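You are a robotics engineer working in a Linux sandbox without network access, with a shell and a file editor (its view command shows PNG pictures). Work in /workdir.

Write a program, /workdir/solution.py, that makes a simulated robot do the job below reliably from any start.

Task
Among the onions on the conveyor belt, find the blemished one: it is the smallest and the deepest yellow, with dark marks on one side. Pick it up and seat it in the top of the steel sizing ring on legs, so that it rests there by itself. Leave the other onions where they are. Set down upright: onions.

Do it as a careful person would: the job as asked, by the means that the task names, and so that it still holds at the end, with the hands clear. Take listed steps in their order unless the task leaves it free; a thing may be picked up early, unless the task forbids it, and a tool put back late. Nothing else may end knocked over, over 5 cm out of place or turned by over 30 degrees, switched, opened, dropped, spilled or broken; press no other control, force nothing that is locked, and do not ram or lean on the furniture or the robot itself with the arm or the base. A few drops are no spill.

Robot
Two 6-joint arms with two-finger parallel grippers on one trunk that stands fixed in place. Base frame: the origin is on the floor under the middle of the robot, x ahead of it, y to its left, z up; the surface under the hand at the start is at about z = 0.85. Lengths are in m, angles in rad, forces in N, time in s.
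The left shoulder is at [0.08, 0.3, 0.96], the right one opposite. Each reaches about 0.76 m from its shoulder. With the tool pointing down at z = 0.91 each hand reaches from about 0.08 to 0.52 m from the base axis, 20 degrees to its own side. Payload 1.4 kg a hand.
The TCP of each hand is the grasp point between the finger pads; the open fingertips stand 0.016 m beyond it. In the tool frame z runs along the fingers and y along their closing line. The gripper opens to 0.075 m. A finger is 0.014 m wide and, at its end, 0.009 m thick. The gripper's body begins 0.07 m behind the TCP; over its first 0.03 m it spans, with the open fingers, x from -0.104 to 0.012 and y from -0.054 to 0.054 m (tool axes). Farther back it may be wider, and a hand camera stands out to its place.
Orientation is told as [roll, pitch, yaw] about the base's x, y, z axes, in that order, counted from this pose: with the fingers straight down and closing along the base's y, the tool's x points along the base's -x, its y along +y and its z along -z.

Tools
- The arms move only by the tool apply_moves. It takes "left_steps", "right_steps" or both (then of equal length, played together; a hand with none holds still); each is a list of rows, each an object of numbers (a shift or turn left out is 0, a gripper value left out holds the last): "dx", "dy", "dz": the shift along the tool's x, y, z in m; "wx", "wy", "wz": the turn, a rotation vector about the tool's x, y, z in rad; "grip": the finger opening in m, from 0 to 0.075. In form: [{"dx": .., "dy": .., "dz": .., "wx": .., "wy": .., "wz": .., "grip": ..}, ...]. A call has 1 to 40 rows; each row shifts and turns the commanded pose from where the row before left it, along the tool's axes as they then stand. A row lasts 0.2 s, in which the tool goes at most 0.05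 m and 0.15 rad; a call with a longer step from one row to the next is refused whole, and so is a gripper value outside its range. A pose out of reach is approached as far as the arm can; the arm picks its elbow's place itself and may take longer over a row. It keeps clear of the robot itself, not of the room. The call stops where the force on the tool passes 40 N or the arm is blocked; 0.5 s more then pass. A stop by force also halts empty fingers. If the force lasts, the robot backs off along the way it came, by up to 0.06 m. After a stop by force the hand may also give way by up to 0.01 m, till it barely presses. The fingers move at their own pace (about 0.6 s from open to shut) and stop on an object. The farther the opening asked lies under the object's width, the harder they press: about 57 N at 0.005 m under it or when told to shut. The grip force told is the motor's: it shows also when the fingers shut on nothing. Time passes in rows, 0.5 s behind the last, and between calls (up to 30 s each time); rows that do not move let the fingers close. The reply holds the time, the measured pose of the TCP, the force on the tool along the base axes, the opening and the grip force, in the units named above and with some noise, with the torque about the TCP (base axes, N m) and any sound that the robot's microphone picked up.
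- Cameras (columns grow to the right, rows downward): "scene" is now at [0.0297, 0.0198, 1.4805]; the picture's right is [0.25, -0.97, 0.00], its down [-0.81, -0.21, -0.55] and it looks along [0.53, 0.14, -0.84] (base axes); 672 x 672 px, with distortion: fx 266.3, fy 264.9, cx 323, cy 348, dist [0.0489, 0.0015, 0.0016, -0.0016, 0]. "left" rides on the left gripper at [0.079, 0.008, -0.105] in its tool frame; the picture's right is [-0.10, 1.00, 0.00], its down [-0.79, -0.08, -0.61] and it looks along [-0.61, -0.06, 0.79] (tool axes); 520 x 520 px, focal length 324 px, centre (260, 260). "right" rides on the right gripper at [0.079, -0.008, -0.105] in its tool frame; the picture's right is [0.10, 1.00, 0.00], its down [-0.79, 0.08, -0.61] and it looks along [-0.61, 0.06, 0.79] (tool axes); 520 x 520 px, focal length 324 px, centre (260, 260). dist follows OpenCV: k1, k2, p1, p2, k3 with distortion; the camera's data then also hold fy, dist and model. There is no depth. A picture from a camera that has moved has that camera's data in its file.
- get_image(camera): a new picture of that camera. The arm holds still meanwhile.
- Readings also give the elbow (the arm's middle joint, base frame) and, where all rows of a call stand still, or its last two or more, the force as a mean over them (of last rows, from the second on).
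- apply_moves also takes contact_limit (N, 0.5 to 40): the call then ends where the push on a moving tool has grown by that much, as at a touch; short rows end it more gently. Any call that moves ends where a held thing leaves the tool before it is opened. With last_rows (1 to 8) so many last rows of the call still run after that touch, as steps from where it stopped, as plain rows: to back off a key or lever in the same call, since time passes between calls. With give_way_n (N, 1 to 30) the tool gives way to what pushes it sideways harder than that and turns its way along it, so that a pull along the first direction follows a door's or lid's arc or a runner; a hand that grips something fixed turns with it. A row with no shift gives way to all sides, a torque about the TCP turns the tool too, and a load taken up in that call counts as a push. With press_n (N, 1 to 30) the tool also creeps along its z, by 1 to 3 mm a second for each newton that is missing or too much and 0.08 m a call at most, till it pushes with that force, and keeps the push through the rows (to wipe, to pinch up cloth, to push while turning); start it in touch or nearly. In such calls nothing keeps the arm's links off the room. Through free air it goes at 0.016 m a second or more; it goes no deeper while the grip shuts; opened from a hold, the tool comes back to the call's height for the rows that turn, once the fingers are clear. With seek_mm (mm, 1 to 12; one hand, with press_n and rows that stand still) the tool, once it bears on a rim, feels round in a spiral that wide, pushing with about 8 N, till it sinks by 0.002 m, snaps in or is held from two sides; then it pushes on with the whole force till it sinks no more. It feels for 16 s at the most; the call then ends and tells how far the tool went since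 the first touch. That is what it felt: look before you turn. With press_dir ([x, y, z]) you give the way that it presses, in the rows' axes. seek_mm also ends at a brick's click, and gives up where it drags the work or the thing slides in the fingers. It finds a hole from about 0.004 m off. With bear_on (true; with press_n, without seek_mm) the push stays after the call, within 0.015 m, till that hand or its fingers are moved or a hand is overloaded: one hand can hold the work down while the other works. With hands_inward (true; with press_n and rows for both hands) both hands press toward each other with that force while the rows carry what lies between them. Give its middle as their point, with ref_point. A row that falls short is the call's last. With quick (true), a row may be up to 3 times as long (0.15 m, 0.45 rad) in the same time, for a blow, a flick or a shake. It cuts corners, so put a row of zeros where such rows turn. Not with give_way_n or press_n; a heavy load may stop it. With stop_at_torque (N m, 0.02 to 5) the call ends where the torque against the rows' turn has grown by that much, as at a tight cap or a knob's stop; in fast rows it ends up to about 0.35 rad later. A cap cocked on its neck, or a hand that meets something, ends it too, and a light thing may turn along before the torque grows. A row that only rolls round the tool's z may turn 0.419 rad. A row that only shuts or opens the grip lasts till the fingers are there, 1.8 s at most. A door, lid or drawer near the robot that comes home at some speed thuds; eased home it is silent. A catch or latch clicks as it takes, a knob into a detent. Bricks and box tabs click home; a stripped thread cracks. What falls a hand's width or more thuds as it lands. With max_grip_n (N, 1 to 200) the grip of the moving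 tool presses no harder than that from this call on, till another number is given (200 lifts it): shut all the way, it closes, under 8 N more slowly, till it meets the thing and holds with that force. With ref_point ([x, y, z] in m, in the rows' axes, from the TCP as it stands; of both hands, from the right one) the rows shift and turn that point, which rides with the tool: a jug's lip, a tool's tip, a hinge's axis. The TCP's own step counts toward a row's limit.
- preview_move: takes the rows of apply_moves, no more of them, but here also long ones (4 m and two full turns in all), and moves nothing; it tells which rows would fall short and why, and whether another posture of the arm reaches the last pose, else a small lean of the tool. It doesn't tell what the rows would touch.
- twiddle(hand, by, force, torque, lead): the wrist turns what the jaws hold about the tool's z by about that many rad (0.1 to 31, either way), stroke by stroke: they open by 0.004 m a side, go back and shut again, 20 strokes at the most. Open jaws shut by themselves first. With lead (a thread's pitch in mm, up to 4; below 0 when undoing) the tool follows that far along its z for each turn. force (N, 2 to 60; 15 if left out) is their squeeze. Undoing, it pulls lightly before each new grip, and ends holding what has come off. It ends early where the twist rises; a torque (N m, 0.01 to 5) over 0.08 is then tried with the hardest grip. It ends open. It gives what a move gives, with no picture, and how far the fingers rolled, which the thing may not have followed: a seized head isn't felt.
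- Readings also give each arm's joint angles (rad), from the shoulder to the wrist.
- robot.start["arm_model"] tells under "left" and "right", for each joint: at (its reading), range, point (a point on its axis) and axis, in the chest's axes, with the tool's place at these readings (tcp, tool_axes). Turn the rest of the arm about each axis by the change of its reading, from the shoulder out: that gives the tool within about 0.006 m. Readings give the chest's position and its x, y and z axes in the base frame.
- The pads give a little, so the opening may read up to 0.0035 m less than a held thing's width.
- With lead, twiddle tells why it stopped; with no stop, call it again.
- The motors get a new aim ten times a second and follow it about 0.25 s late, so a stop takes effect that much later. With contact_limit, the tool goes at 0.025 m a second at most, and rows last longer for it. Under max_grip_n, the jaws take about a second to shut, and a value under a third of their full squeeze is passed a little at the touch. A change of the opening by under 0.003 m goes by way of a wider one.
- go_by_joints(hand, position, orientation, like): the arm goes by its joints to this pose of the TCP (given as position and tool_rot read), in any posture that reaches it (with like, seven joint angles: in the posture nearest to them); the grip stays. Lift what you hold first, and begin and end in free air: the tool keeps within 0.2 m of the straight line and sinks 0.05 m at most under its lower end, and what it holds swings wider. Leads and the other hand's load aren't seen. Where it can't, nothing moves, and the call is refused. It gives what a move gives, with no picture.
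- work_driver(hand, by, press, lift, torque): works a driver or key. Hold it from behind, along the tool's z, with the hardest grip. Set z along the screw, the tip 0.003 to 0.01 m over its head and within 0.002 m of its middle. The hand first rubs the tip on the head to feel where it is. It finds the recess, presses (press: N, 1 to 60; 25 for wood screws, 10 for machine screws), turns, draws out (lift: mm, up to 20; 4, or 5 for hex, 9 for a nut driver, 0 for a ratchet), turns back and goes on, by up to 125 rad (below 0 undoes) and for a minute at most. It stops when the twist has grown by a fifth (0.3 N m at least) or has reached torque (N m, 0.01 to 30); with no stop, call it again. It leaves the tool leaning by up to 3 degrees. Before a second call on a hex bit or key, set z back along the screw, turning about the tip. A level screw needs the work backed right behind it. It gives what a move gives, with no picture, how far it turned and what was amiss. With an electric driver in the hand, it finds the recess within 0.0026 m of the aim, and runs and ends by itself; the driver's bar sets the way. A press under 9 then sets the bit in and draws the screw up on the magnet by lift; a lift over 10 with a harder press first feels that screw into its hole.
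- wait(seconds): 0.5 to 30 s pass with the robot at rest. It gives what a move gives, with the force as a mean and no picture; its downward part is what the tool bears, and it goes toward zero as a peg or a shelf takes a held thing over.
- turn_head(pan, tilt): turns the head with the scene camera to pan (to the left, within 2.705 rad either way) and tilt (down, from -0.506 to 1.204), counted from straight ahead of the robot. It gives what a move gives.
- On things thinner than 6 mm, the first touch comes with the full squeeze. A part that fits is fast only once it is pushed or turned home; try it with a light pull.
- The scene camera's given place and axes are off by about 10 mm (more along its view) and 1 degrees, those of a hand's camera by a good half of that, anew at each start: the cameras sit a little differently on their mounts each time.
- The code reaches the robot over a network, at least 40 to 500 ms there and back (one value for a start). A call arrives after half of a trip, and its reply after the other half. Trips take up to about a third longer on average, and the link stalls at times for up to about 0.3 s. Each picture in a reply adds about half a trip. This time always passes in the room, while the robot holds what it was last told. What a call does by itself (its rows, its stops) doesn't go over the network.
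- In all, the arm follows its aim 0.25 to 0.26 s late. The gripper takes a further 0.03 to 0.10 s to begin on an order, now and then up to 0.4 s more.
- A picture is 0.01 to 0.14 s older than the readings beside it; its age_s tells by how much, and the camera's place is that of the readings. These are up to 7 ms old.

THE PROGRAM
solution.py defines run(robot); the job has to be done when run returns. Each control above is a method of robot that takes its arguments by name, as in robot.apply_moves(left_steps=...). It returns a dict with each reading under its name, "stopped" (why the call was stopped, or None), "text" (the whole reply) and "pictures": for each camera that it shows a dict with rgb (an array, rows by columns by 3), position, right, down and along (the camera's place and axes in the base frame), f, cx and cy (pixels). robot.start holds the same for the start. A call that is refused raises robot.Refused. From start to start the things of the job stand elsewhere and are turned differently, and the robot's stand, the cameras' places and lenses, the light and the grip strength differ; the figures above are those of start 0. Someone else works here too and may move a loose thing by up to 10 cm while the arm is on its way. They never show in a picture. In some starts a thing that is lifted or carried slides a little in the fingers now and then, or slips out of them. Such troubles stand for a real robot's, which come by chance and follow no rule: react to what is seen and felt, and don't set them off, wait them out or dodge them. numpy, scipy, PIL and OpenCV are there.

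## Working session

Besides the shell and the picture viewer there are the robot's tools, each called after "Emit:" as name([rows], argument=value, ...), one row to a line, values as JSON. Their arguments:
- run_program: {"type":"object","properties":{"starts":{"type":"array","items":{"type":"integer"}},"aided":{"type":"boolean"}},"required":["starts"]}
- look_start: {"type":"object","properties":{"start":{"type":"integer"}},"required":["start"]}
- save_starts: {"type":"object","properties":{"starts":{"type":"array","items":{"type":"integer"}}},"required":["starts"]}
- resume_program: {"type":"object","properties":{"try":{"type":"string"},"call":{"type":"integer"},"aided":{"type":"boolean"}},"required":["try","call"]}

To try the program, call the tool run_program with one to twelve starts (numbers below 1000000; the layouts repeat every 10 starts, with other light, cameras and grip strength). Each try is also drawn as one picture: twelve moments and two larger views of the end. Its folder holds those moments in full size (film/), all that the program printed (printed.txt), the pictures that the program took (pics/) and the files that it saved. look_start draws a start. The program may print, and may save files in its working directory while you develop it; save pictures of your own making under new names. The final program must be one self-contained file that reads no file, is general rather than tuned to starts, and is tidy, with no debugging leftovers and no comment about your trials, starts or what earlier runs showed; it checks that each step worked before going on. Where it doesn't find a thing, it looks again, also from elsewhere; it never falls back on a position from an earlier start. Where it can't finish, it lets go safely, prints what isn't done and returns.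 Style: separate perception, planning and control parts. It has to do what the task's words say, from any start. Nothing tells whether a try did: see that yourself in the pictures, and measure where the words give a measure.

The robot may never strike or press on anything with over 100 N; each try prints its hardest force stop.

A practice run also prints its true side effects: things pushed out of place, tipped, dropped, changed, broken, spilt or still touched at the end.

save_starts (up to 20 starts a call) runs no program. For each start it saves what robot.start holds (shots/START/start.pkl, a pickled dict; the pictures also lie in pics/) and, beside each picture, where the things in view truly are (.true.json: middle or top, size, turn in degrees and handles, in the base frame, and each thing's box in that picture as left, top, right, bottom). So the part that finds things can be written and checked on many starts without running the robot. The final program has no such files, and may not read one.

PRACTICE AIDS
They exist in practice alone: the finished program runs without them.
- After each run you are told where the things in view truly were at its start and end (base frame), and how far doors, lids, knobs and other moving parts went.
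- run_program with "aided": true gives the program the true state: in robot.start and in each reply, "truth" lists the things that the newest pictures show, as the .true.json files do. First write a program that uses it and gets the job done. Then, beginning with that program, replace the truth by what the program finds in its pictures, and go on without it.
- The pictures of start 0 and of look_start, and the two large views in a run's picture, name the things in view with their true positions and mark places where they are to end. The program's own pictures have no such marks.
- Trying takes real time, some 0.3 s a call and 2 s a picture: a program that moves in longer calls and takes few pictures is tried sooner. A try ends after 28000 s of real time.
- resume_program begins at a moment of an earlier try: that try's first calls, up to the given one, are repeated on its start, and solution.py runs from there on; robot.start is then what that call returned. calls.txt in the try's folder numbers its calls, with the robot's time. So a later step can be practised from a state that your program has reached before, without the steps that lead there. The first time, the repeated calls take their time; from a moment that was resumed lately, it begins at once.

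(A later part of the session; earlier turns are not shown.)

View /workdir/pics/a.png

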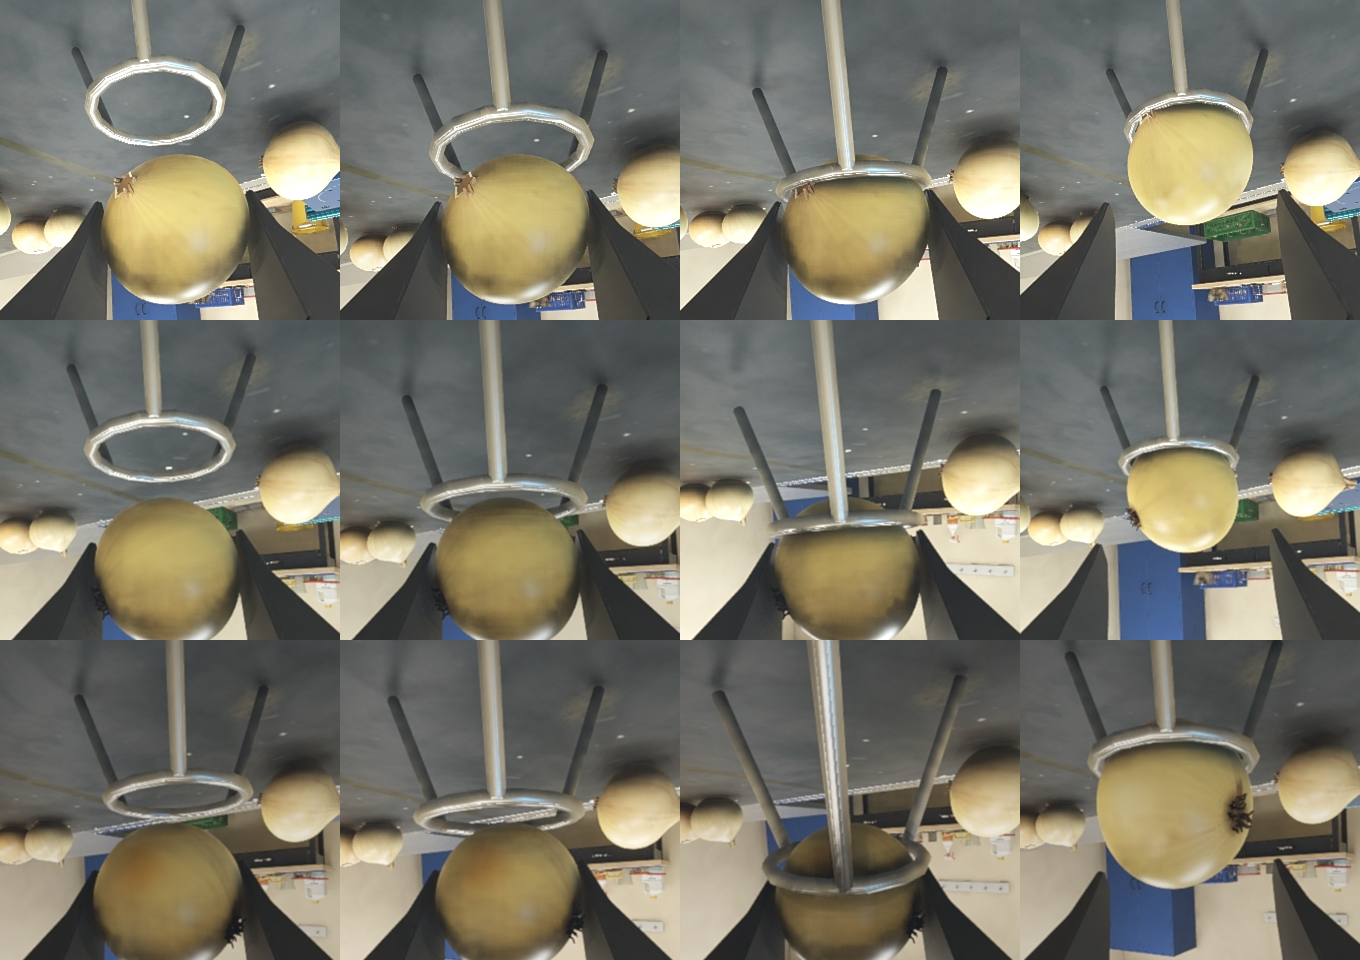

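```bash
cd /workdir/dev; ls; cat mk.sh; cat p0_head.py; cat p1_perc.py
```

```text
base.py
col.py
e1.py
e2.py
fing.py
fing2.py
fing3.py
hy.py
lib.py
mk.sh
ov.py
p0_head.py
p1_perc.py
p2_plan.py
p3_ctrl.py
p9_dev.py
reach.py
t_draw.py
t_feat.py
t_hand.py
t_on.py
t_plan.py
t_scene.py
cd /workdir/dev; cat p0_head.py p1_perc.py p2_plan.py p3_ctrl.py p9_dev.py > ../solution.py
"""Find the blemished onion on the belt and seat it, upright, in the sizing ring.

The head camera surveys the belt, a planner picks the hand and its attitude, and
the hand's own camera guides the grasp and the seating.  Lengths are in m,
angles in rad, and places in the base frame unless said otherwise.
"""
from dataclasses import dataclass

import cv2
import numpy as np
from scipy.spatial.transform import Rotation

# The things of the job.
BELT_Z = 0.85
ONION_RADIUS = 0.0318           # of the blemished onion's outline
RING_RADIUS = 0.032             # to the middle of the wire
RING_WIRE = 0.0035              # radius of the wire
RING_Z = BELT_Z + 0.0705
RING_FOOT = 0.066               # how far out the legs stand

# The gripper, in its tool frame.
OPEN = 0.075
FINGER_OUTLINE = np.array([     # as the hand camera sees it; y counts from the pad
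    [-0.0420, 0.0000, -0.0355], [-0.0270, 0.0000, -0.0137], [-0.0200, 0.0000, -0.0030],
    [-0.0113, 0.0000, 0.0062], [-0.0058, 0.0000, 0.0133], [0.0047, 0.0000, 0.0148],
    [0.0060, 0.0015, 0.0148], [0.0060, 0.0030, 0.0126], [0.0060, 0.0049, 0.0010],
    [0.0060, 0.0069, -0.0114], [0.0060, 0.0090, -0.0174], [0.0060, 0.0140, -0.0295],
    [0.0060, 0.0260, -0.0570], [-0.0300, 0.0260, -0.0700], [-0.0600, 0.0000, -0.0600]])
FINGER_TIP = 6                  # row of the outline's apex

UP = np.array([0.0, 0.0, 1.0])
TOOL_DOWN = np.diag([-1.0, 1.0, -1.0])


class Setback(Exception):
    """A step did not work out; the message says which."""


# ---------------------------------------------------------------- geometry

def unit(v):
    return v / np.linalg.norm(v, axis=-1, keepdims=True)


def rotation(vector):
    return cv2.Rodrigues(np.asarray(vector, float))[0]


def rotation_vector(matrix):
    return Rotation.from_matrix(matrix).as_rotvec()


def attitude(heading, tilt):
    """Tool axes with the fingers leaning by tilt from straight down toward heading."""
    return rotation([0, 0, heading]) @ rotation([0, -tilt, 0]) @ TOOL_DOWN


def tool_pose(reading, side):
    axes = Rotation.from_euler("xyz", reading[side + "_tool_rot"]).as_matrix() @ TOOL_DOWN
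    return np.array(reading[side + "_position"], float), axes


def circle(count):
    angles = np.arange(count) * 2 * np.pi / count
    return np.c_[np.cos(angles), np.sin(angles)]


def grid(xs, ys, zs):
    return np.stack(np.meshgrid(xs, ys, zs, indexing="ij"), -1).reshape(-1, 3)


def span(reach, step):
    count = int(round(reach / step))
    return np.arange(-count, count + 1) * step


def robust_solve(design, values, weights, scale, prior=None):
    """Linear least squares that drops outliers; returns the solution and the residuals."""
    damping = np.diag(np.full(design.shape[1], 1e-6) if prior is None else prior)
    residuals = values - np.median(values[weights > 0])
    for width in scale * np.array([6.0, 4.0, 3.0, 2.0, 1.5, 1.0, 1.0]):
        weighted = design.T * (weights / (1 + (residuals / width) ** 2) ** 2)
        solution = np.linalg.solve(weighted @ design + damping, weighted @ values)
        residuals = values - design @ solution
    return solution, residuals


# -------------------------------------------------------------- perception

@dataclass
class Onion:
    centre: np.ndarray
    radius: float
    depth_of_yellow: float
    support: float              # share of the outline that the picture bears out


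@dataclass
class Ring:
    centre: np.ndarray
    normal: np.ndarray
    support: float


class View:
    """A picture with its camera; things are measured by sampling it at points in space."""

    def __init__(self, picture):
        self.position = np.array(picture["position"], float)
        self.axes = Rotation.from_matrix(
            np.array([picture["right"], picture["down"], picture["along"]]).T).as_matrix()
        self.focal = np.array([picture["f"], picture.get("fy", picture["f"])])
        self.middle = np.array([picture["cx"], picture["cy"]]) - 0.5
        self.distortion = picture.get("dist", np.zeros(5))
        self.rgb = cv2.GaussianBlur(np.asarray(picture["rgb"], np.float32), (0, 0), 0.7)
        self.grey = self.rgb.mean(axis=2)
        self.yellow = self.rgb[..., :2].mean(axis=2) - self.rgb[..., 2]
        level = np.log(self.grey + 30)
        self.tone = np.dstack([100 * level, 1.5 * self.yellow * 100 / (self.grey + 30)])
        self.clear = np.ones(self.grey.shape, np.float32)

    def project(self, points):
        local = (points - self.position) @ self.axes
        x, y = np.moveaxis(local[..., :2] / np.maximum(local[..., 2:], 1e-3), -1, 0)
        k1, k2, p1, p2, k3 = self.distortion
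        r2 = x * x + y * y
        gain = 1 + r2 * (k1 + r2 * (k2 + r2 * k3))
        pixels = np.stack([x * gain + 2 * p1 * x * y + p2 * (r2 + 2 * x * x),
                           y * gain + 2 * p2 * x * y + p1 * (r2 + 2 * y * y)], -1)
        return np.where(r2[..., None] < 6, pixels * self.focal + self.middle, -99.0)

    def sample(self, points, *images):
        """Each image's values at the points (an array of rows by columns by 3); 0 outside."""
        pixels = self.project(points).astype(np.float32)
        return [cv2.remap(image, pixels, None, cv2.INTER_LINEAR) for image in images]

    def hide(self, outline, margin=3):
        """Marks what lies within an outline in space as hidden."""
        polygon = [np.int32(np.round(self.project(outline)))]
        cv2.fillPoly(self.clear, polygon, 0)
        cv2.polylines(self.clear, polygon, True, 0, 2 * margin)

    def pixel_size(self, point):
        return np.linalg.norm(point - self.position) / self.focal[0]

    def across(self, centres, count):
        """Unit vectors all round each centre, square to the line of sight."""
        sight = unit(centres - self.position)
        first = unit(np.cross(self.axes[:, 1], sight))
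        return circle(count) @ np.stack([first, np.cross(sight, first)], -2)

    def contrast(self, image, points, outward, gap, scale):
        """How well (-1 to 1) each outline has a higher value inside than outside."""
        inside, seen_inside = self.sample(points - gap * outward, image, self.clear)
        outside, seen_outside = self.sample(points + gap * outward, image, self.clear)
        seen = (seen_inside * seen_outside) > 0.99
        step = inside - outside
        votes = seen * step / (np.abs(step) + scale)
        return votes.sum(axis=1) / np.maximum(seen.sum(axis=1), 0.7 * seen.shape[1])

    def falls(self, image, points, outward, reach):
        """The fall in value per pixel along outward, within reach of each point.

        Returns the offsets, the falls (points by offsets; their size alone if the
        image has several channels) and which points are in sight.
        """
        pitch = 0.5 * self.pixel_size(points.mean(axis=0))
        offsets = span(reach + 2 * pitch, pitch)
        profile, seen = self.sample(points[:, None] + offsets[:, None] * outward[:, None],
                                    image, self.clear)
        seen = seen > 0.99
        fall = profile[:, :-2] - profile[:, 2:]
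        if fall.ndim == 3:
            fall = np.linalg.norm(fall, axis=2)
        return offsets[1:-1], fall * (seen[:, :-2] & seen[:, 2:]), seen[:, len(offsets) // 2]


def pick_edges(offsets, falls, merit):
    """Per point, offset and height (0 for none) of the crest with most merit(offset, height)."""
    before, top, after = falls[:, :-2], falls[:, 1:-1], falls[:, 2:]
    crests = top * ((top >= np.maximum(before, after)) & (np.minimum(before, after) > 0))
    best = np.arange(len(falls)), merit(offsets[1:-1], crests).argmax(axis=1)
    fraction = 0.5 * (after - before) / np.maximum(2 * top - before - after, 1e-6)
    pitch = offsets[1] - offsets[0]
    return offsets[1:-1][best[1]] + np.clip(fraction[best], -1, 1) * pitch, crests[best]


def peaks(places, scores, least, apart, most):
    """The best places that score at least so much and lie apart from one another."""
    found = []
    scores = scores.copy()
    while scores.max() >= least and len(found) < most:
        found.append(places[scores.argmax()])
        scores[np.linalg.norm(places - found[-1], axis=1) < apart] = -np.inf
    return found


def onion_scores(view, centres, radius, gap):
    scores = []
    for part in np.array_split(centres, 1 + len(centres) // 20000):
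        outward = view.across(part, 24)
        scores.append(view.contrast(view.yellow, part[:, None] + radius * outward,
                                    outward, gap, 12.0))
    return np.concatenate(scores)


def trace_onion(view, centre, radius):
    """Fits a round outline near the guess, at the guess's range; an Onion or None."""
    count = 90
    design = np.c_[circle(count), np.ones(count)]
    tolerance = max(0.0015, view.pixel_size(centre))
    for voting in (True, True, False, False):
        outward = view.across(centre, count)
        offsets, falls, seen = view.falls(view.tone, centre + radius * outward, outward, 0.015)
        falls = cv2.morphologyEx(falls, cv2.MORPH_TOPHAT, np.ones((1, 13)))   # drops shading
        if voting:
            pitch = offsets[1] - offsets[0]
            votes = cv2.dilate(falls / (falls + 4), np.ones((1, 1 + 2 * int(0.001 / pitch))))
            changes = grid(span(0.006, 0.001), span(0.006, 0.001), span(0.005, 0.001))
            columns = np.round((changes @ design.T - offsets[0]) / pitch).astype(int)
            change = changes[votes[np.arange(count), columns].sum(axis=1).argmax()]
        else:
            found, heights = pick_edges(
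                offsets, falls, lambda offset, height: height * np.exp(-(offset / tolerance) ** 2 / 3))
            weights = heights ** 2 / (heights ** 2 + 4) * (np.abs(found) < 2.5 * tolerance)
            if weights.sum() < 0.2 * count:
                return None
            change, residuals = robust_solve(design, found, weights, 2 * tolerance)
        centre = centre + (design[:, :2] @ change[:2]) @ outward * 2 / count
        radius += change[2]
    support = weights @ (np.abs(residuals) < tolerance) / max(seen.sum(), 0.6 * count)
    return Onion(centre, radius, depth_of_yellow(view, centre, radius), support)


def depth_of_yellow(view, centre, radius):
    """How deep a yellow the skin is: the logarithm of green over blue."""
    points = centre + radius * np.linspace(0.4, 0.85, 6)[:, None, None] * view.across(centre, 48)
    colours, seen = view.sample(points, view.rgb, view.clear)
    colours = colours[seen > 0.99] + 5.0
    return float(np.median(np.log(colours[:, 1] / colours[:, 2]))) if len(colours) else 0.0


def lies_on_belt(view, onion):
    """Whether the thing stands out from a dark ground on most sides."""
    outward = view.across(onion.centre, 48)
    (skin, ground), = view.sample(
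        onion.centre + onion.radius * np.array([0.6 * outward, 1.35 * outward]), view.grey)
    return np.mean(ground < 0.55 * np.median(skin)) > 0.45


def survey_onions(view):
    """All onions that the head camera shows on the belt."""
    places = grid(np.arange(0.33, 0.92, 0.005), span(0.85, 0.005), [BELT_Z + 0.034])
    yellow, = view.sample(places.reshape(-1, len(span(0.85, 0.005)), 3), view.yellow)
    places = places[yellow.ravel() > 10]
    if not len(places):
        return []
    onions = []
    for guess in peaks(places, onion_scores(view, places, 0.034, 0.007), 0.33, 0.05, 24):
        onion = trace_onion(view, guess, 0.034)
        if onion and onion.support > 0.4 and lies_on_belt(view, onion):
            sight = onion.centre - view.position
            stretch = (view.position[2] - BELT_Z) / (onion.radius - sight[2])
            onion.centre, onion.radius = view.position + stretch * sight, stretch * onion.radius
            if 0.026 < onion.radius < 0.045:
                onions.append(onion)
    return onions


def ring_outline(view, centres, normal, count):
    """Points on the middle of the wire, and the way outward from them in the picture."""
    first = unit(np.cross([0.0, 1.0, 0.0], normal))
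    spokes = circle(count) @ np.array([first, np.cross(normal, first)])
    points = centres[..., None, :] + RING_RADIUS * spokes
    outward = unit(np.cross(np.cross(normal, spokes), points - view.position))
    facing = np.sign((centres - view.position) @ normal)
    return points, outward * facing[..., None, None]


def ring_scores(view, centres, gap):
    """How well each place shows a wire that is brighter than what is on both its sides."""
    brightness = np.log(view.grey + 10)
    scores = []
    for part in np.array_split(centres, 1 + len(centres) // 20000):
        points, outward = ring_outline(view, part, UP, 24)
        scores.append(np.minimum(*(view.contrast(brightness, points + gap * way, way, gap, 0.3)
                                   for way in (outward, -outward))))
    return np.concatenate(scores)


def survey_ring(view):
    """The middle of the ring as the head camera shows it, or None."""
    places = grid(np.arange(0.33, 0.85, 0.003), span(0.6, 0.003), [RING_Z])
    found = peaks(places, ring_scores(view, places, 0.004), 0.35, 0.05, 1)
    if not found:
        return None
    places = found[0] + grid(span(0.004, 0.0005), span(0.004, 0.0005), [0.0])
    return places[ring_scores(view, places, 0.004).argmax()]


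def trace_ring(view, centre):
    """Fits the ring's outline near the guess: a Ring or None.

    It goes by the outer edge and by the lit part of the inner one.  The steel is
    brighter or warmer than the belt.
    """
    count = 96
    normal = UP
    steel = view.grey + 2 * view.yellow
    for reach in (0.004, 0.003, 0.002, 0.0015, 0.0015):
        points, outward = ring_outline(view, centre, normal, count)
        lit = outward @ normal < -0.5
        points, outward = np.r_[points, points[lit]], np.r_[outward, -outward[lit]]
        offsets, falls, seen = view.falls(steel, points + RING_WIRE * outward, outward, reach)
        found, heights = pick_edges(offsets, falls, lambda offset, height: (height > 4) * (1 + offset))
        weights = np.clip((heights - 3.0) / 8.0, 0, 1)
        if weights.sum() < 0.2 * count:
            return None
        design = np.c_[outward, np.cross(points - centre, outward)[:, :2]]
        change, residuals = robust_solve(design, found, weights, 0.0008,
                                         prior=[1e-4, 1e-4, 1e-4, 2e-4, 2e-4])
        centre = centre + change[:3]
        normal = rotation([*change[3:], 0.0]) @ normal
    support = np.sum((weights > 0) & (np.abs(residuals) < 0.0007)) / max(seen.sum(), 0.6 * count)
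    return Ring(centre, normal, support)


def finger_outlines(opening):
    return [(FINGER_OUTLINE + [0, opening / 2, 0]) * [1, way, 1] for way in (-1, 1)]


class HandCamera:
    """Turns a hand's pictures into views whose camera is placed truly to the fingers."""

    def __init__(self, start, side):
        position, axes = tool_pose(start, side)
        view = View(start["pictures"][side])
        self.turn = axes.T @ view.axes
        self.given_place = axes.T @ (view.position - position)
        self.place = self.given_place

    def tool(self, picture):
        """The tool's pose as it was read with the picture."""
        view = View(picture)
        axes = view.axes @ self.turn.T
        return view.position - axes @ self.given_place, axes

    def view(self, picture, opening):
        position, axes = self.tool(picture)
        view = View(picture)
        view.position = position + axes @ self.place
        for outline in finger_outlines(opening):
            view.hide(position + outline @ axes.T)
        return view

    def calibrate(self, pictures, opening):
        """Finds the camera's place on the hand from the fingers' outlines in the pictures."""
        views = [View(picture) for picture in pictures]
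        for view in views:
            view.axes = self.turn
        for reach in (45, 6):
            projector, pull, quality = np.zeros((3, 3)), np.zeros(3), 1.0
            for view in views:
                view.position = self.place
            for outline in finger_outlines(opening):
                pixels = views[0].project(outline)
                shift, score = self._match(views, pixels[2:12], reach)
                tip = (pixels[FINGER_TIP] + shift - views[0].middle) / views[0].focal
                ray = unit(self.turn @ [*tip, 1.0])
                off_ray = np.eye(3) - np.outer(ray, ray)
                projector += off_ray
                pull += off_ray @ outline[FINGER_TIP]
                quality = min(quality, score)
            self.place = np.linalg.solve(projector, pull)
        if quality < 0.35 or np.linalg.norm(self.place - self.given_place) > 0.025:
            self.place = self.given_place
            return False
        return True

    @staticmethod
    def _match(views, polyline, reach):
        """The shift in pixels that lays a polyline on edges of all views, and its score."""
        scores = []
        for view in views:
            slope_x, slope_y = (cv2.Sobel(view.rgb, -1, *way) / 8 for way in ((1, 0), (0, 1)))
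            for start, end in zip(polyline[:-1], polyline[1:]):
                along = unit(end - start)
                edge = np.linalg.norm(slope_x * along[1] - slope_y * along[0], axis=2)
                edge = np.float32(edge / (edge + 6))
                count = 1 + int(np.linalg.norm(end - start) / 2)
                for point in np.linspace(start, end, count, endpoint=False):
                    scores.append(cv2.getRectSubPix(edge, (2 * reach + 1,) * 2, tuple(point)))
        fine = cv2.resize(np.mean(scores, axis=0), None, fx=5, fy=5, interpolation=cv2.INTER_CUBIC)
        _, score, _, place = cv2.minMaxLoc(fine)
        return (np.array(place) - 2) / 5 - reach, score


def places_near(view, guess, reach, step):
    """Places round the guess, finely spaced across the line of sight and coarsely along it."""
    sight = guess - view.position
    first = unit(np.cross(view.axes[:, 1], sight))
    frame = np.array([first, unit(np.cross(sight, first)), unit(sight)])
    depth = min(reach, 0.4 * np.linalg.norm(sight))
    return guess + grid(span(reach, step), span(reach, step), span(depth, 2.5 * step)) @ frame


def locate_onion(view, guess, reach):
    """The deepest yellow onion that a hand's view shows near the guess, or None."""
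    places = places_near(view, guess, reach, 0.003)
    starts = peaks(places, onion_scores(view, places, ONION_RADIUS, 0.003), 0.15, 0.02, 8)
    traced = [trace_onion(view, place, ONION_RADIUS) for place in [guess, *starts]]
    onions = []
    for onion in sorted(filter(None, traced), key=lambda onion: -onion.support):
        sight = onion.centre - view.position
        sine = onion.radius / np.hypot(onion.radius, np.linalg.norm(sight))
        onion.centre = view.position + unit(sight) * ONION_RADIUS / sine
        onion.radius = ONION_RADIUS
        apart = all(np.linalg.norm(unit(sight) - unit(other.centre - view.position)) > sine
                    for other in onions)
        if apart and onion.support > 0.5 and np.linalg.norm(onion.centre - guess) < 1.5 * reach:
            onions.append(onion)
    return max(onions, key=lambda onion: onion.depth_of_yellow, default=None)


def locate_ring(view, guess, reach):
    """The ring as a hand's view shows it near the guess, or None."""
    places = places_near(view, guess, reach, 0.002)
    starts = peaks(places, ring_scores(view, places, 0.003), 0.15, 0.008, 5)
    rings = [ring for ring in (trace_ring(view, place) for place in [guess, *starts])
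             if ring and ring.support > 0.5 and ring.normal[2] > 0.97
             and np.linalg.norm(ring.centre - guess) < 1.5 * reach]
    return max(rings, key=lambda ring: ring.support, default=None)
```

```bash
cd /workdir/dev; cat p2_plan.py p3_ctrl.py p9_dev.py lib.py; ls /workdir/runs
```

```text
# ---------------------------------------------------------------- planning

CARRY_Z = BELT_Z + 0.14         # hand and load pass over everything on the belt
GRASP_POINT = np.array([-0.003, 0.0, 0.004])    # the onion's middle, in the tool frame
SEAT_HEIGHT = 0.0155            # of the seated onion's middle over the wire's
HAND_BOXES = np.array([         # the open hand in its tool frame: two corners each
    *[[[low_x, way * OPEN / 2, low_z], [high_x, way * (OPEN / 2 + thick), high_z]]
      for way in (-1, 1) for low_x, high_x, thick, low_z, high_z in (
          (-0.015, 0.007, 0.009, -0.012, 0.016), (-0.035, 0.008, 0.016, -0.035, -0.012),
          (-0.060, 0.010, 0.028, -0.070, -0.035))],
    [[-0.104, -0.066, -0.100], [0.012, 0.066, -0.070]],     # body
    [[-0.090, -0.045, -0.240], [0.000, 0.045, -0.100]],     # motor and wrist
    [[0.000, -0.015, -0.135], [0.075, 0.015, -0.108]],      # camera's stalk
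    [[0.073, -0.020, -0.125], [0.097, 0.020, -0.101]]])     # camera


class Kinematics:
    """Tells which poses an arm reaches with its elbow still a little bent."""

    ELBOW = 2
    LEAST_ELBOW = 0.55

    def __init__(self, start, side):
        model = start["arm_model"][side]
        used = [i for i, axis in enumerate(model["axis"]) if np.linalg.norm(axis) > 0.5]
        chest, origin = np.array(start["chest axes"]), np.array(start["chest position"])
        self.rest = np.array(model["at"])[used]
        self.limits = np.array(model["range"])[used] + [0.05, -0.05]
        self.limits[self.ELBOW, 0] = self.LEAST_ELBOW
        self.points = np.array(model["point"])[used] @ chest + origin
        self.axes = unit(np.array(model["axis"])[used] @ chest)
        self.tcp = np.array(model["tcp"]) @ chest + origin
        self.tool = Rotation.from_matrix((np.array(model["tool_axes"]) @ chest).T).as_matrix()

    def heading_to(self, place):
        return np.arctan2(place[1] - self.points[0, 1], place[0] - self.points[0, 0])

    def reaches(self, position, axes):
        angles = self.rest
        for _ in range(30):
            tcp, tool, jacobian = self._forward(angles)
            error = np.r_[position - tcp, 0.2 * rotation_vector(axes @ tool.T)]
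            if np.linalg.norm(error) < 3e-4:
                return True
            step = np.linalg.solve(jacobian.T @ jacobian + 1e-5 * np.eye(6), jacobian.T @ error)
            angles = np.clip(angles + step * min(1, 0.4 / np.abs(step).max()), *self.limits.T)
        return False

    def _forward(self, angles):
        turn, shift, points, axes = np.eye(3), np.zeros(3), [], []
        for point, axis, change in zip(self.points, self.axes, angles - self.rest):
            points.append(turn @ point + shift)
            axes.append(turn @ axis)
            turn = turn @ rotation(axis * change)
            shift = points[-1] - turn @ point
        tcp = turn @ self.tcp + shift
        jacobian = np.c_[np.cross(axes, tcp - np.array(points)), 0.2 * np.array(axes)].T
        return tcp, turn @ self.tool, jacobian


@dataclass
class Plan:
    side: str
    tilt: float                 # the same at belt and ring, so that the onion stays upright
    pick_heading: float
    place_heading: float
    cost: float


def choose_blemished(onions):
    """The smallest and deepest yellow onion, or None if none stands out that way."""
    if len(onions) < 2:
        return None
    best, second = sorted(onions, key=lambda onion: 10 * onion.radius - onion.depth_of_yellow)[:2]
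    usual = np.median([onion.depth_of_yellow for onion in onions if onion is not best])
    stands_out = best.depth_of_yellow > max(1.2 * usual, second.depth_of_yellow)
    return best if stands_out and best.radius < ONION_RADIUS + 0.0035 else None


def onion_balls(onions):
    """Obstacles, as rows of x, y, z and radius; the margin covers necks and roots."""
    return np.array([[*onion.centre, onion.radius + 0.003] for onion in onions]).reshape(-1, 4)


def ring_balls(centre):
    """The ring and the cone that its legs stand in, as obstacles."""
    return np.array([[*(centre[:2] + radius * spoke), z, 0.005] for spoke in circle(24)
                     for radius, z in np.linspace([RING_RADIUS, RING_Z], [RING_FOOT, BELT_Z], 5)])


def way_back(heading, tilt):
    """The direction in which the hand leaves the grasp, and from which it comes."""
    return -attitude(heading, 0.55 * tilt)[:, 2]


def clearance(positions, axes, balls):
    """The least gap between the open hand at these places and the obstacles or the belt."""
    low, high = HAND_BOXES.min(axis=1), HAND_BOXES.max(axis=1)
    lowest = np.minimum(low * axes[2], high * axes[2]).sum(axis=1).min()
    local = ((balls[:, :3] - positions[:, None]) @ axes)[:, :, None]
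    gaps = np.linalg.norm(local - np.clip(local, low, high), axis=-1) - balls[:, 3:]
    return min(gaps.min(initial=1.0), positions[:, 2].min() + lowest - BELT_Z + 0.008)


def best_heading(arm, centre, tilt, balls, leave):
    """The cheapest (cost, heading) that brings the hand to an onion at centre, or None."""
    options = []
    for swing in span(np.radians(50), np.radians(5)):
        heading = arm.heading_to(centre) + swing
        axes, back = attitude(heading, tilt), leave(heading, tilt)
        rises = np.linspace(0, CARRY_Z - centre[2], 8)
        path = centre - axes @ GRASP_POINT + np.outer(rises / back[2], back)
        gap = clearance(path, axes, balls)
        if gap > -0.004:
            options.append((np.exp(-gap / 0.008) + 0.15 * swing ** 2, heading, path, axes))
    for cost, heading, path, axes in sorted(options, key=lambda option: option[0]):
        if arm.reaches(path[0], axes) and arm.reaches(path[-1], axes):
            return cost, heading
    return None


def plan_seating(arm, ring, tilt, others):
    return best_heading(arm, ring + SEAT_HEIGHT * UP, tilt, onion_balls(others), lambda *_: UP)


def make_plan(arms, target, others, ring):
    """The hand, tilt and headings with the most room at the belt and at the ring, or None."""
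    balls = np.r_[onion_balls(others), ring_balls(ring)]
    plans = []
    for side, arm in arms.items():
        for tilt in np.radians(np.arange(30, 70, 2)):
            if not arm.reaches(target.centre - [0.01, 0, 0],
                               attitude(arm.heading_to(target.centre), tilt)):
                continue
            pick = best_heading(arm, target.centre, tilt, balls, way_back)
            place = pick and plan_seating(arm, ring, tilt, others)
            if place:
                cost = pick[0] + place[0] + (tilt - np.radians(40)) ** 2
                plans.append(Plan(side, tilt, pick[1], place[1], cost))
    return min(plans, key=lambda plan: plan.cost, default=None)


def lookout_pose(arm, place):
    """A pose high over the belt from which the hand's camera has the place in mid-picture."""
    heading = arm.heading_to(place)
    ahead = np.array([np.cos(heading), np.sin(heading), 0.0])
    for short, tilt in ((0.10, 0.5), (0.13, 0.5), (0.16, 0.55), (0.19, 0.6), (0.22, 0.7)):
        position, axes = np.r_[place[:2], CARRY_Z] - short * ahead, attitude(heading, tilt)
        if arm.reaches(position, axes):
            break
    return position, axes


def parking_pose(side):
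    """Up and back, clear of the belt and of the head camera's view."""
    way = 1 if side == "left" else -1
    return np.array([0.28, way * 0.42, CARRY_Z + 0.02]), attitude(way * 0.5, 0.3)


# ----------------------------------------------------------------- control

GRIP_FORCE = 30.0


class Hand:
    """One arm with its gripper and camera.

    The joints are soft, so the tool rests up to a centimetre off its command.
    Coarse moves therefore aim the command, fine ones the measured pose.
    """

    def __init__(self, robot, side):
        self.robot, self.side = robot, side
        self.camera = HandCamera(robot.start, side)
        self.calibrated = False
        self._read(robot.start)
        self.command = self.position, self.axes

    def _read(self, reading):
        self.position, self.axes = tool_pose(reading, self.side)
        self.opening = reading[self.side + "_gripper_width"]

    def _play(self, rows, **options):
        for first in range(0, len(rows), 40):
            try:
                reading = self.robot.apply_moves(
                    **{self.side + "_steps": rows[first:first + 40]}, **options)
            except self.robot.Refused as refusal:
                self.command = self.position, self.axes
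                raise Setback(f"a move was refused: {refusal}") from refusal
            self._read(reading)
            if reading["stopped"]:
                self.command = self.position, self.axes
                raise Setback(f"a move was stopped: {reading['stopped']}")

    def travel(self, *poses, stride=0.03):
        """Takes the command in straight lines through the poses (position, axes)."""
        rows = []
        for goal, goal_axes in poses:
            position, axes = self.command
            turn = rotation_vector(axes.T @ goal_axes)
            count = 1 + int(max(np.linalg.norm(goal - position) / stride,
                                np.linalg.norm(turn) / 0.1))
            for _ in range(count):
                step = np.r_[(goal - position) @ axes, turn] / count
                rows.append(dict(zip(("dx", "dy", "dz", "wx", "wy", "wz"), map(float, step))))
                axes = axes @ rotation(turn / count)
            self.command = goal, goal_axes
        self._play(rows)

    def shift(self, way, stride=0.008):
        """Moves the tool on by so much from where it is."""
        self.travel((self.command[0] + way, self.command[1]), stride=stride)

    def rise(self, direction=UP, stride=0.015):
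        """Goes to carrying height along a direction."""
        missing = CARRY_Z - self.position[2]
        if missing > 0.015:
            self.shift(direction / direction[2] * (CARRY_Z - self.command[0][2]), stride)

    def park(self):
        self.rise(stride=0.03)
        self.travel(parking_pose(self.side), stride=0.04)

    def grip(self, opening):
        self._play([{"grip": opening}, {}], max_grip_n=GRIP_FORCE)

    def holds_onion(self):
        return 1.5 * ONION_RADIUS < self.opening < OPEN - 0.003

    def look(self):
        picture = self.robot.get_image(camera=self.side)["pictures"][self.side]
        if not self.calibrated and self.opening > OPEN - 0.002:
            self.calibrated = self.camera.calibrate(
                [self.robot.start["pictures"][self.side], picture], self.opening)
        self.position, self.axes = self.camera.tool(picture)
        return self.camera.view(picture, self.opening)

    def to_tool(self, point):
        return (point - self.position) @ self.axes

    def from_tool(self, point):
        return self.position + self.axes @ point


class Job:
    """The steps of the job; each checks its result and raises Setback if that is amiss."""

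    ATTEMPTS = 6

    def __init__(self, robot):
        self.robot = robot
        self.hands = {side: Hand(robot, side) for side in ("left", "right")}
        self.arms = {side: Kinematics(robot.start, side) for side in self.hands}
        self.hand = None
        self.target, self.others, self.ring = None, [], None
        self.plan = None
        self.held = GRASP_POINT     # the onion's middle in the tool frame
        self.offset = np.zeros(3)   # from the head camera's places to the hand's

    def run(self):
        for hand in self.hands.values():
            hand.park()
        self.survey()
        self.plan = make_plan(self.arms, self.target, self.others, self.ring)
        trace("plan", self.plan)
        self.hand = self.hands[self.plan.side]
        self.pick()
        self.seat()
        self.hand.park()
        self.robot.get_image(camera="scene")

    def head_views(self):
        for pan, tilt in ((0.0, 0.85), (0.4, 0.8), (-0.4, 0.8)):
            self.robot.turn_head(pan=pan, tilt=tilt)
            yield View(self.robot.get_image(camera="scene")["pictures"]["scene"])

    def survey(self):
        for view in self.head_views():
            onions = survey_onions(view)
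            self.target, self.ring = choose_blemished(onions), survey_ring(view)
            if self.target is not None and self.ring is not None:
                self.others = [onion for onion in onions if onion is not self.target]
                return
        raise Setback("the blemished onion or the ring is not in sight")

    def find_target(self, guess, reach):
        onion = locate_onion(self.hand.look(), guess, reach)
        if onion is None:
            raise Setback("the onion is no longer where it was")
        trace("onion", onion.centre, self.hand.to_tool(onion.centre) * 1e3, onion.depth_of_yellow, onion.support)
        return onion.centre

    def pick(self):
        hand, plan = self.hand, self.plan
        hand.travel(lookout_pose(self.arms[plan.side], self.target.centre))
        centre = self.find_target(self.target.centre, 0.06)
        axes, back = attitude(plan.pick_heading, plan.tilt), way_back(plan.pick_heading, plan.tilt)
        hand.travel((centre - axes @ GRASP_POINT + 0.095 * back / back[2], axes))
        centre = self.find_target(centre, 0.035)
        for distance in (0.06, 0.035, 0.02, 0.008):
            for _ in range(3):
                hand.shift(centre + distance * back - hand.from_tool(GRASP_POINT))
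                centre = self.find_target(centre, 0.02)
                if abs(hand.to_tool(centre)[1]) < (0.006 if distance > 0.04 else 0.0025):
                    break
        for _ in range(5):
            if np.all(np.abs(hand.to_tool(centre) - GRASP_POINT) < [0.003, 0.002, 0.003]):
                break
            hand.shift(centre - hand.from_tool(GRASP_POINT))
            centre = self.find_target(centre, 0.015)
        self.offset = centre - self.target.centre
        self.held = hand.to_tool(centre)
        hand.grip(0.0)
        if not hand.holds_onion():
            raise Setback("the fingers did not close on the onion")
        self.watch_load()
        hand.rise(back)
        self.watch_load()

    def watch_load(self):
        """Looks where the onion sits in the fingers; returns the view with it masked out."""
        hand = self.hand
        view = hand.look()
        onion = locate_onion(view, hand.from_tool(self.held), 0.015)
        if onion is None or not hand.holds_onion():
            raise Setback("the onion has left the fingers")
        self.held = hand.to_tool(onion.centre)
        trace("held", self.held * 1e3, hand.opening, onion.support, onion.centre)
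        view.hide(onion.centre + 1.06 * ONION_RADIUS * view.across(onion.centre, 32))
        return view

    def seat(self):
        hand, plan = self.hand, self.plan
        centre = self.ring + self.offset
        axes = attitude(plan.place_heading, plan.tilt)
        hand.travel((np.r_[centre[:2], CARRY_Z] - axes @ self.held, axes), stride=0.02)
        for height, reach in ((0.03, 0.03), (0.015, 0.008), (0.006, 0.008)):
            ring = locate_ring(self.watch_load(), centre, reach)
            if ring is not None:
                centre = ring.centre
                trace("ring", centre, np.degrees(ring.normal[:2]), ring.support)
            elif reach > 0.02:
                raise Setback("the ring is no longer where it was")
            trace("gap", (hand.from_tool(self.held) - centre) * 1e3)
            hand.shift(centre + (SEAT_HEIGHT + height) * UP - hand.from_tool(self.held))
        for _ in range(3):
            self.watch_load()
            trace("gap", (hand.from_tool(self.held) - centre) * 1e3)
            hand.shift(centre + (SEAT_HEIGHT - 0.002) * UP - hand.from_tool(self.held))
        self.watch_load()
        trace("gap", (hand.from_tool(self.held) - centre) * 1e3)
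        hand.grip(OPEN)
        self.find_target(centre + SEAT_HEIGHT * UP, 0.015)
        hand.rise(stride=0.008)
        self.find_target(centre + SEAT_HEIGHT * UP, 0.015)


def run(robot):
    Job(robot).run()


# ---- development harness
import pickle, traceback
LOG=[];TR=[]
def trace(*a):
    t=' '.join(np.array2string(np.asarray(x),precision=1 if np.abs(x).max()>2 else 4,suppress_small=True) if isinstance(x,np.ndarray) else '%.3f'%x if isinstance(x,float) else str(x) for x in a)
    TR.append('[%d] %s'%(len(LOG)-1,t))
class Proxy:
    def __init__(s,r):
        s.r=r;s.start=r.start;s.Refused=r.Refused;LOG.append(('start',{},r.start))
    def __getattr__(s,n):
        f=getattr(s.r,n)
        def g(**k):
            x=f(**k);LOG.append((n,k,x))
            if x.get('stopped'): trace('STOP',x['stopped'])
            if 'truth' in x and 'pictures' in x and x['pictures']:
                b=[t for t in x['truth'] if t['name'].startswith('blem')]
                if b: trace('      truth',b[0]['centre'],'yaw',b[0]['yaw'],'tilt',b[0]['tilt'])
            return x
        return g
_run=run
def run(robot):
    try: _run(Proxy(robot))
    except Exception: print(traceback.format_exc()[-600:])
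    pickle.dump(LOG,open('log.pkl','wb'));open('trace.txt','w').write('\n'.join(TR)+'\n')
exec(''.join(open('/workdir/dev/'+f).read() for f in ('p0_head.py','p1_perc.py','p2_plan.py')))
import pickle,glob,sys,time
from PIL import Image
np.set_printoptions(precision=1,suppress=True,linewidth=200)
def load(d):
    L=pickle.load(open(d+'/log.pkl','rb'));s=L[0][2];hc=HandCamera(s,'left');w=s['left_gripper_width'];out=[]
    for i,(n,k,r) in enumerate(L):
        w=r.get('left_gripper_width',w)
        if i and 'left' in r.get('pictures',{}):
            p=r['pictures']['left']
            if not out: hc.calibrate([s['pictures']['left'],p],w)
            out.append((i,p,w,r.get('truth')))
    return L,hc,out
def mosaic(T,n,name='a',scale=1):
    T=list(T)
    while len(T)%n: T.append(T[0]*0)
    im=np.vstack([np.hstack(T[i:i+n]) for i in range(0,len(T),n)])
    if scale!=1: im=cv2.resize(im,None,fx=scale,fy=scale,interpolation=cv2.INTER_AREA if scale<1 else cv2.INTER_CUBIC)
    Image.fromarray(im).save(f'/workdir/pics/{name}.png')
def dots(im,v,X,c):
    for u in v.project(X): cv2.circle(im,tuple(np.int32(np.round(u))),1,c,-1)
002_start0
004_start2
004_start5
004_start8
004_start9
005_start3
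005_start8
005_start9
006_start3
006_start8
006_start9
```

```bash
cd /workdir; ls runs/006_start9 runs/006_start9/*/ | head -80; cat runs/006_start9/trace.txt; cat shots/9/pics/000_scene.true.json | head -c 2500
```

```text
runs/006_start9:
calls.txt
film
film.png
log.pkl
pics
printed.txt
solution.py
trace.txt

runs/006_start9/film/:
00_0s.png
01_7s.png
02_8s.png
03_15s.png
04_21s.png
05_28s.png
06_43s.png
07_48s.png
08_53s.png
09_61s.png
10_61s.png
11_61s.png

runs/006_start9/pics/:
000_left.json
000_left.png
000_right.json
000_right.png
000_scene.json
000_scene.png
007_scene.json
007_scene.png
010_left.json
010_left.png
012_left.json
012_left.png
015_left.json
015_left.png
017_left.json
017_left.png
019_left.json
019_left.png
021_left.json
021_left.png
024_left.json
024_left.png
026_left.json
026_left.png
028_left.json
028_left.png
030_left.json
030_left.png
033_left.json
033_left.png
035_left.json
035_left.png
037_left.json
037_left.png
040_left.json
040_left.png
042_left.json
042_left.png
044_left.json
044_left.png
047_left.json
047_left.png
049_left.json
049_left.png
051_left.json
051_left.png
053_left.json
053_left.png
056_left.json
056_left.png
058_left.json
058_left.png
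061_scene.json
061_scene.png
[6]       truth [0.75, 0.263, 0.882] yaw -151.000 tilt 0
[6] plan Plan(side='left', tilt=np.float64(0.9773843811168246), pick_heading=np.float64(-0.22236272284269257), place_heading=np.float64(-0.5076866168627121), cost=np.float64(0.7286079938997483))
[8]       truth [0.75, 0.263, 0.882] yaw -151.000 tilt 0
[8] onion [0.7478 0.2602 0.8913] [-75.  -11.  167.2] 0.381 0.879
[10]       truth [0.75, 0.263, 0.882] yaw -151.000 tilt 0
[10] onion [0.7499 0.2694 0.8911] [ 48.8  11.5 107.3] 0.388 0.946
[12]       truth [0.75, 0.263, 0.882] yaw -151.000 tilt 0
[12] onion [0.7509 0.2674 0.889 ] [20.1 -0.7 60.4] 0.435 0.841
[14]       truth [0.75, 0.263, 0.882] yaw -151.000 tilt 0
[14] onion [0.7525 0.2641 0.8878] [15.3 -5.4 38.2] 0.437 0.789
[16]       truth [0.75, 0.263, 0.882] yaw -151.000 tilt 0
[16] onion [0.7519 0.2625 0.8876] [11.2 -4.3 34.4] 0.444 0.811
[18]       truth [0.75, 0.263, 0.882] yaw -151.000 tilt 0
[18] onion [0.7519 0.2621 0.8881] [ 5.1  1.4 32. ] 0.440 0.883
[20]       truth [0.75, 0.263, 0.882] yaw -151.000 tilt 0
[20] onion [0.7523 0.2625 0.8873] [15.7 -0.1 27.2] 0.443 0.840
[22]       truth [0.75, 0.263, 0.882] yaw -151.000 tilt 0
[22] onion [0.7518 0.2615 0.8875] [-4.2 -0.3 11. ] 0.425 0.941
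[24]       truth [0.75, 0.263, 0.882] yaw -151.000 tilt 0
[24] onion [0.7517 0.2617 0.8874] [ 1.6 -1.   2.9] 0.421 0.935
[26]       truth [0.75, 0.263, 0.882] yaw -151.000 tilt 0
[26] onion [0.752  0.2607 0.8889] [-16.8  -0.5  -3.9] 0.351 0.965
[28]       truth [0.75, 0.263, 0.882] yaw -151.000 tilt 0
[28] onion [0.7517 0.2614 0.8885] [-4.8  0.8  3.6] 0.415 0.943
[30]       truth [0.75, 0.263, 0.882] yaw -151.000 tilt 0
[30] held [-4.5 -0.5  3.4] 0.061 0.955 [0.7512 0.2609 0.8885]
[32]       truth [0.694, 0.267, 0.966] yaw -151.000 tilt 2
[32] held [-4.  -0.4  2.8] 0.061 0.946 [0.6944 0.269  0.9711]
[34]       truth [0.497, 0.05, 0.967] yaw -168.000 tilt 3
[34] held [-3.8  0.   3.4] 0.061 0.894 [0.4981 0.0481 0.9727]
[34] ring [0.5177 0.0447 0.9266] [-3.7 -0.7] 0.655
[34] gap [-19.6   3.4  46.1]
[36]       truth [0.515, 0.043, 0.973] yaw -170.000 tilt 1
[36] held [-5.4  0.   5.4] 0.060 0.933 [0.5178 0.0435 0.9784]
[36] ring [0.5187 0.0478 0.9247] [-2.7 -0.6] 0.754
[36] gap [-0.9 -4.3 53.8]
[38]       truth [0.517, 0.047, 0.955] yaw -169.000 tilt 1
[38] held [-4.7 -0.1  5. ] 0.060 0.910 [0.5188 0.0475 0.9601]
[38] ring [0.5205 0.0463 0.9258] [ 0.2078 -1.5722] 0.633
[38] gap [-1.7  1.2 34.3]
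[40]       truth [0.52, 0.046, 0.948] yaw -169.000 tilt 2
[40] held [-5.9 -0.3  5.7] 0.060 0.740 [0.5223 0.0448 0.9528]
[40] gap [ 1.9 -1.5 27. ]
[42]       truth [0.525, 0.043, 0.947] yaw -170.000 tilt 4
[42] held [ 6.5 -0.5 -3. ] 0.060 0.680 [0.5141 0.0488 0.9459]
[42] gap [-6.3  2.5 20.1]
[44]       truth [0.532, 0.037, 0.945] yaw -170.000 tilt 6
[44] held [-5.2 -0.2  5.1] 0.060 0.887 [0.5329 0.037  0.9491]
[44] gap [12.4 -9.3 23.3]
[46]       truth [0.529, 0.038, 0.944] yaw -170.000 tilt 8
[46] held [-5.2 -0.1  5. ] 0.060 0.894 [0.5298 0.039  0.9487]
[46] gap [ 9.3 -7.3 22.9]
[48]       truth [0.508, 0.05, 0.938] yaw -164.000 tilt 23
[48] onion [0.5075 0.0503 0.9427] [ -5.9  -2.8 -11.9] 0.343 0.873
[50]       truth [0.508, 0.05, 0.938] yaw -164.000 tilt 23
[50] onion [0.5121 0.0503 0.9458] [27.  -2.7 22.2] 0.393 0.869
[52]       truth [0.508, 0.05, 0.938] yaw -164.000 tilt 23
{"time_s": 0.0, "things": [{"name": "blemished onion", "centre": [0.75, 0.263, 0.882], "size": [0.065, 0.064, 0.065], "yaw": -151.0, "tilt": 0, "foot_top_z": [0.85, 0.915], "box": [334, 310, 355, 331]}, {"name": "small sizing ring", "top": [0.51, 0.05, 0.915], "size": [0.08, 0.08], "yaw": 0.0}, {"name": "onion", "centre": [0.574, -0.29, 0.883], "size": [0.075, 0.072, 0.067], "yaw": 0.0, "tilt": 0, "foot_top_z": [0.85, 0.917], "box": [527, 413, 566, 443]}, {"name": "onion", "centre": [0.628, 0.22, 0.885], "size": [0.073, 0.066, 0.071], "yaw": 0.0, "tilt": 0, "foot_top_z": [0.85, 0.921], "box": [333, 336, 355, 360]}, {"name": "small sizing ring", "centre": [0.511, 0.036, 0.886], "size": [0.114, 0.1, 0.076], "yaw": 0.0, "tilt": 0, "foot_top_z": [0.849, 0.924], "box": [370, 379, 414, 419]}, {"name": "onion", "centre": [0.716, -0.304, 0.886], "size": [0.071, 0.073, 0.072], "yaw": 0.0, "tilt": 0, "foot_top_z":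 [0.85, 0.922], "box": [529, 371, 566, 401]}, {"name": "onion", "centre": [0.708, -0.383, 0.881], "size": [0.078, 0.073, 0.062], "yaw": 0.0, "tilt": 0, "foot_top_z": [0.85, 0.912], "box": [565, 386, 603, 416]}, {"name": "onion", "centre": [0.759, 0.173, 0.881], "size": [0.076, 0.069, 0.061], "yaw": 0.0, "tilt": 0, "foot_top_z": [0.85, 0.911], "box": [360, 316, 383, 337]}, {"name": "onion", "centre": [0.715, 0.074, 0.887], "size": [0.073, 0.082, 0.073], "yaw": 0.0, "tilt": 0, "foot_top_z": [0.85, 0.923], "box": [387, 331, 415, 356]}]}
```

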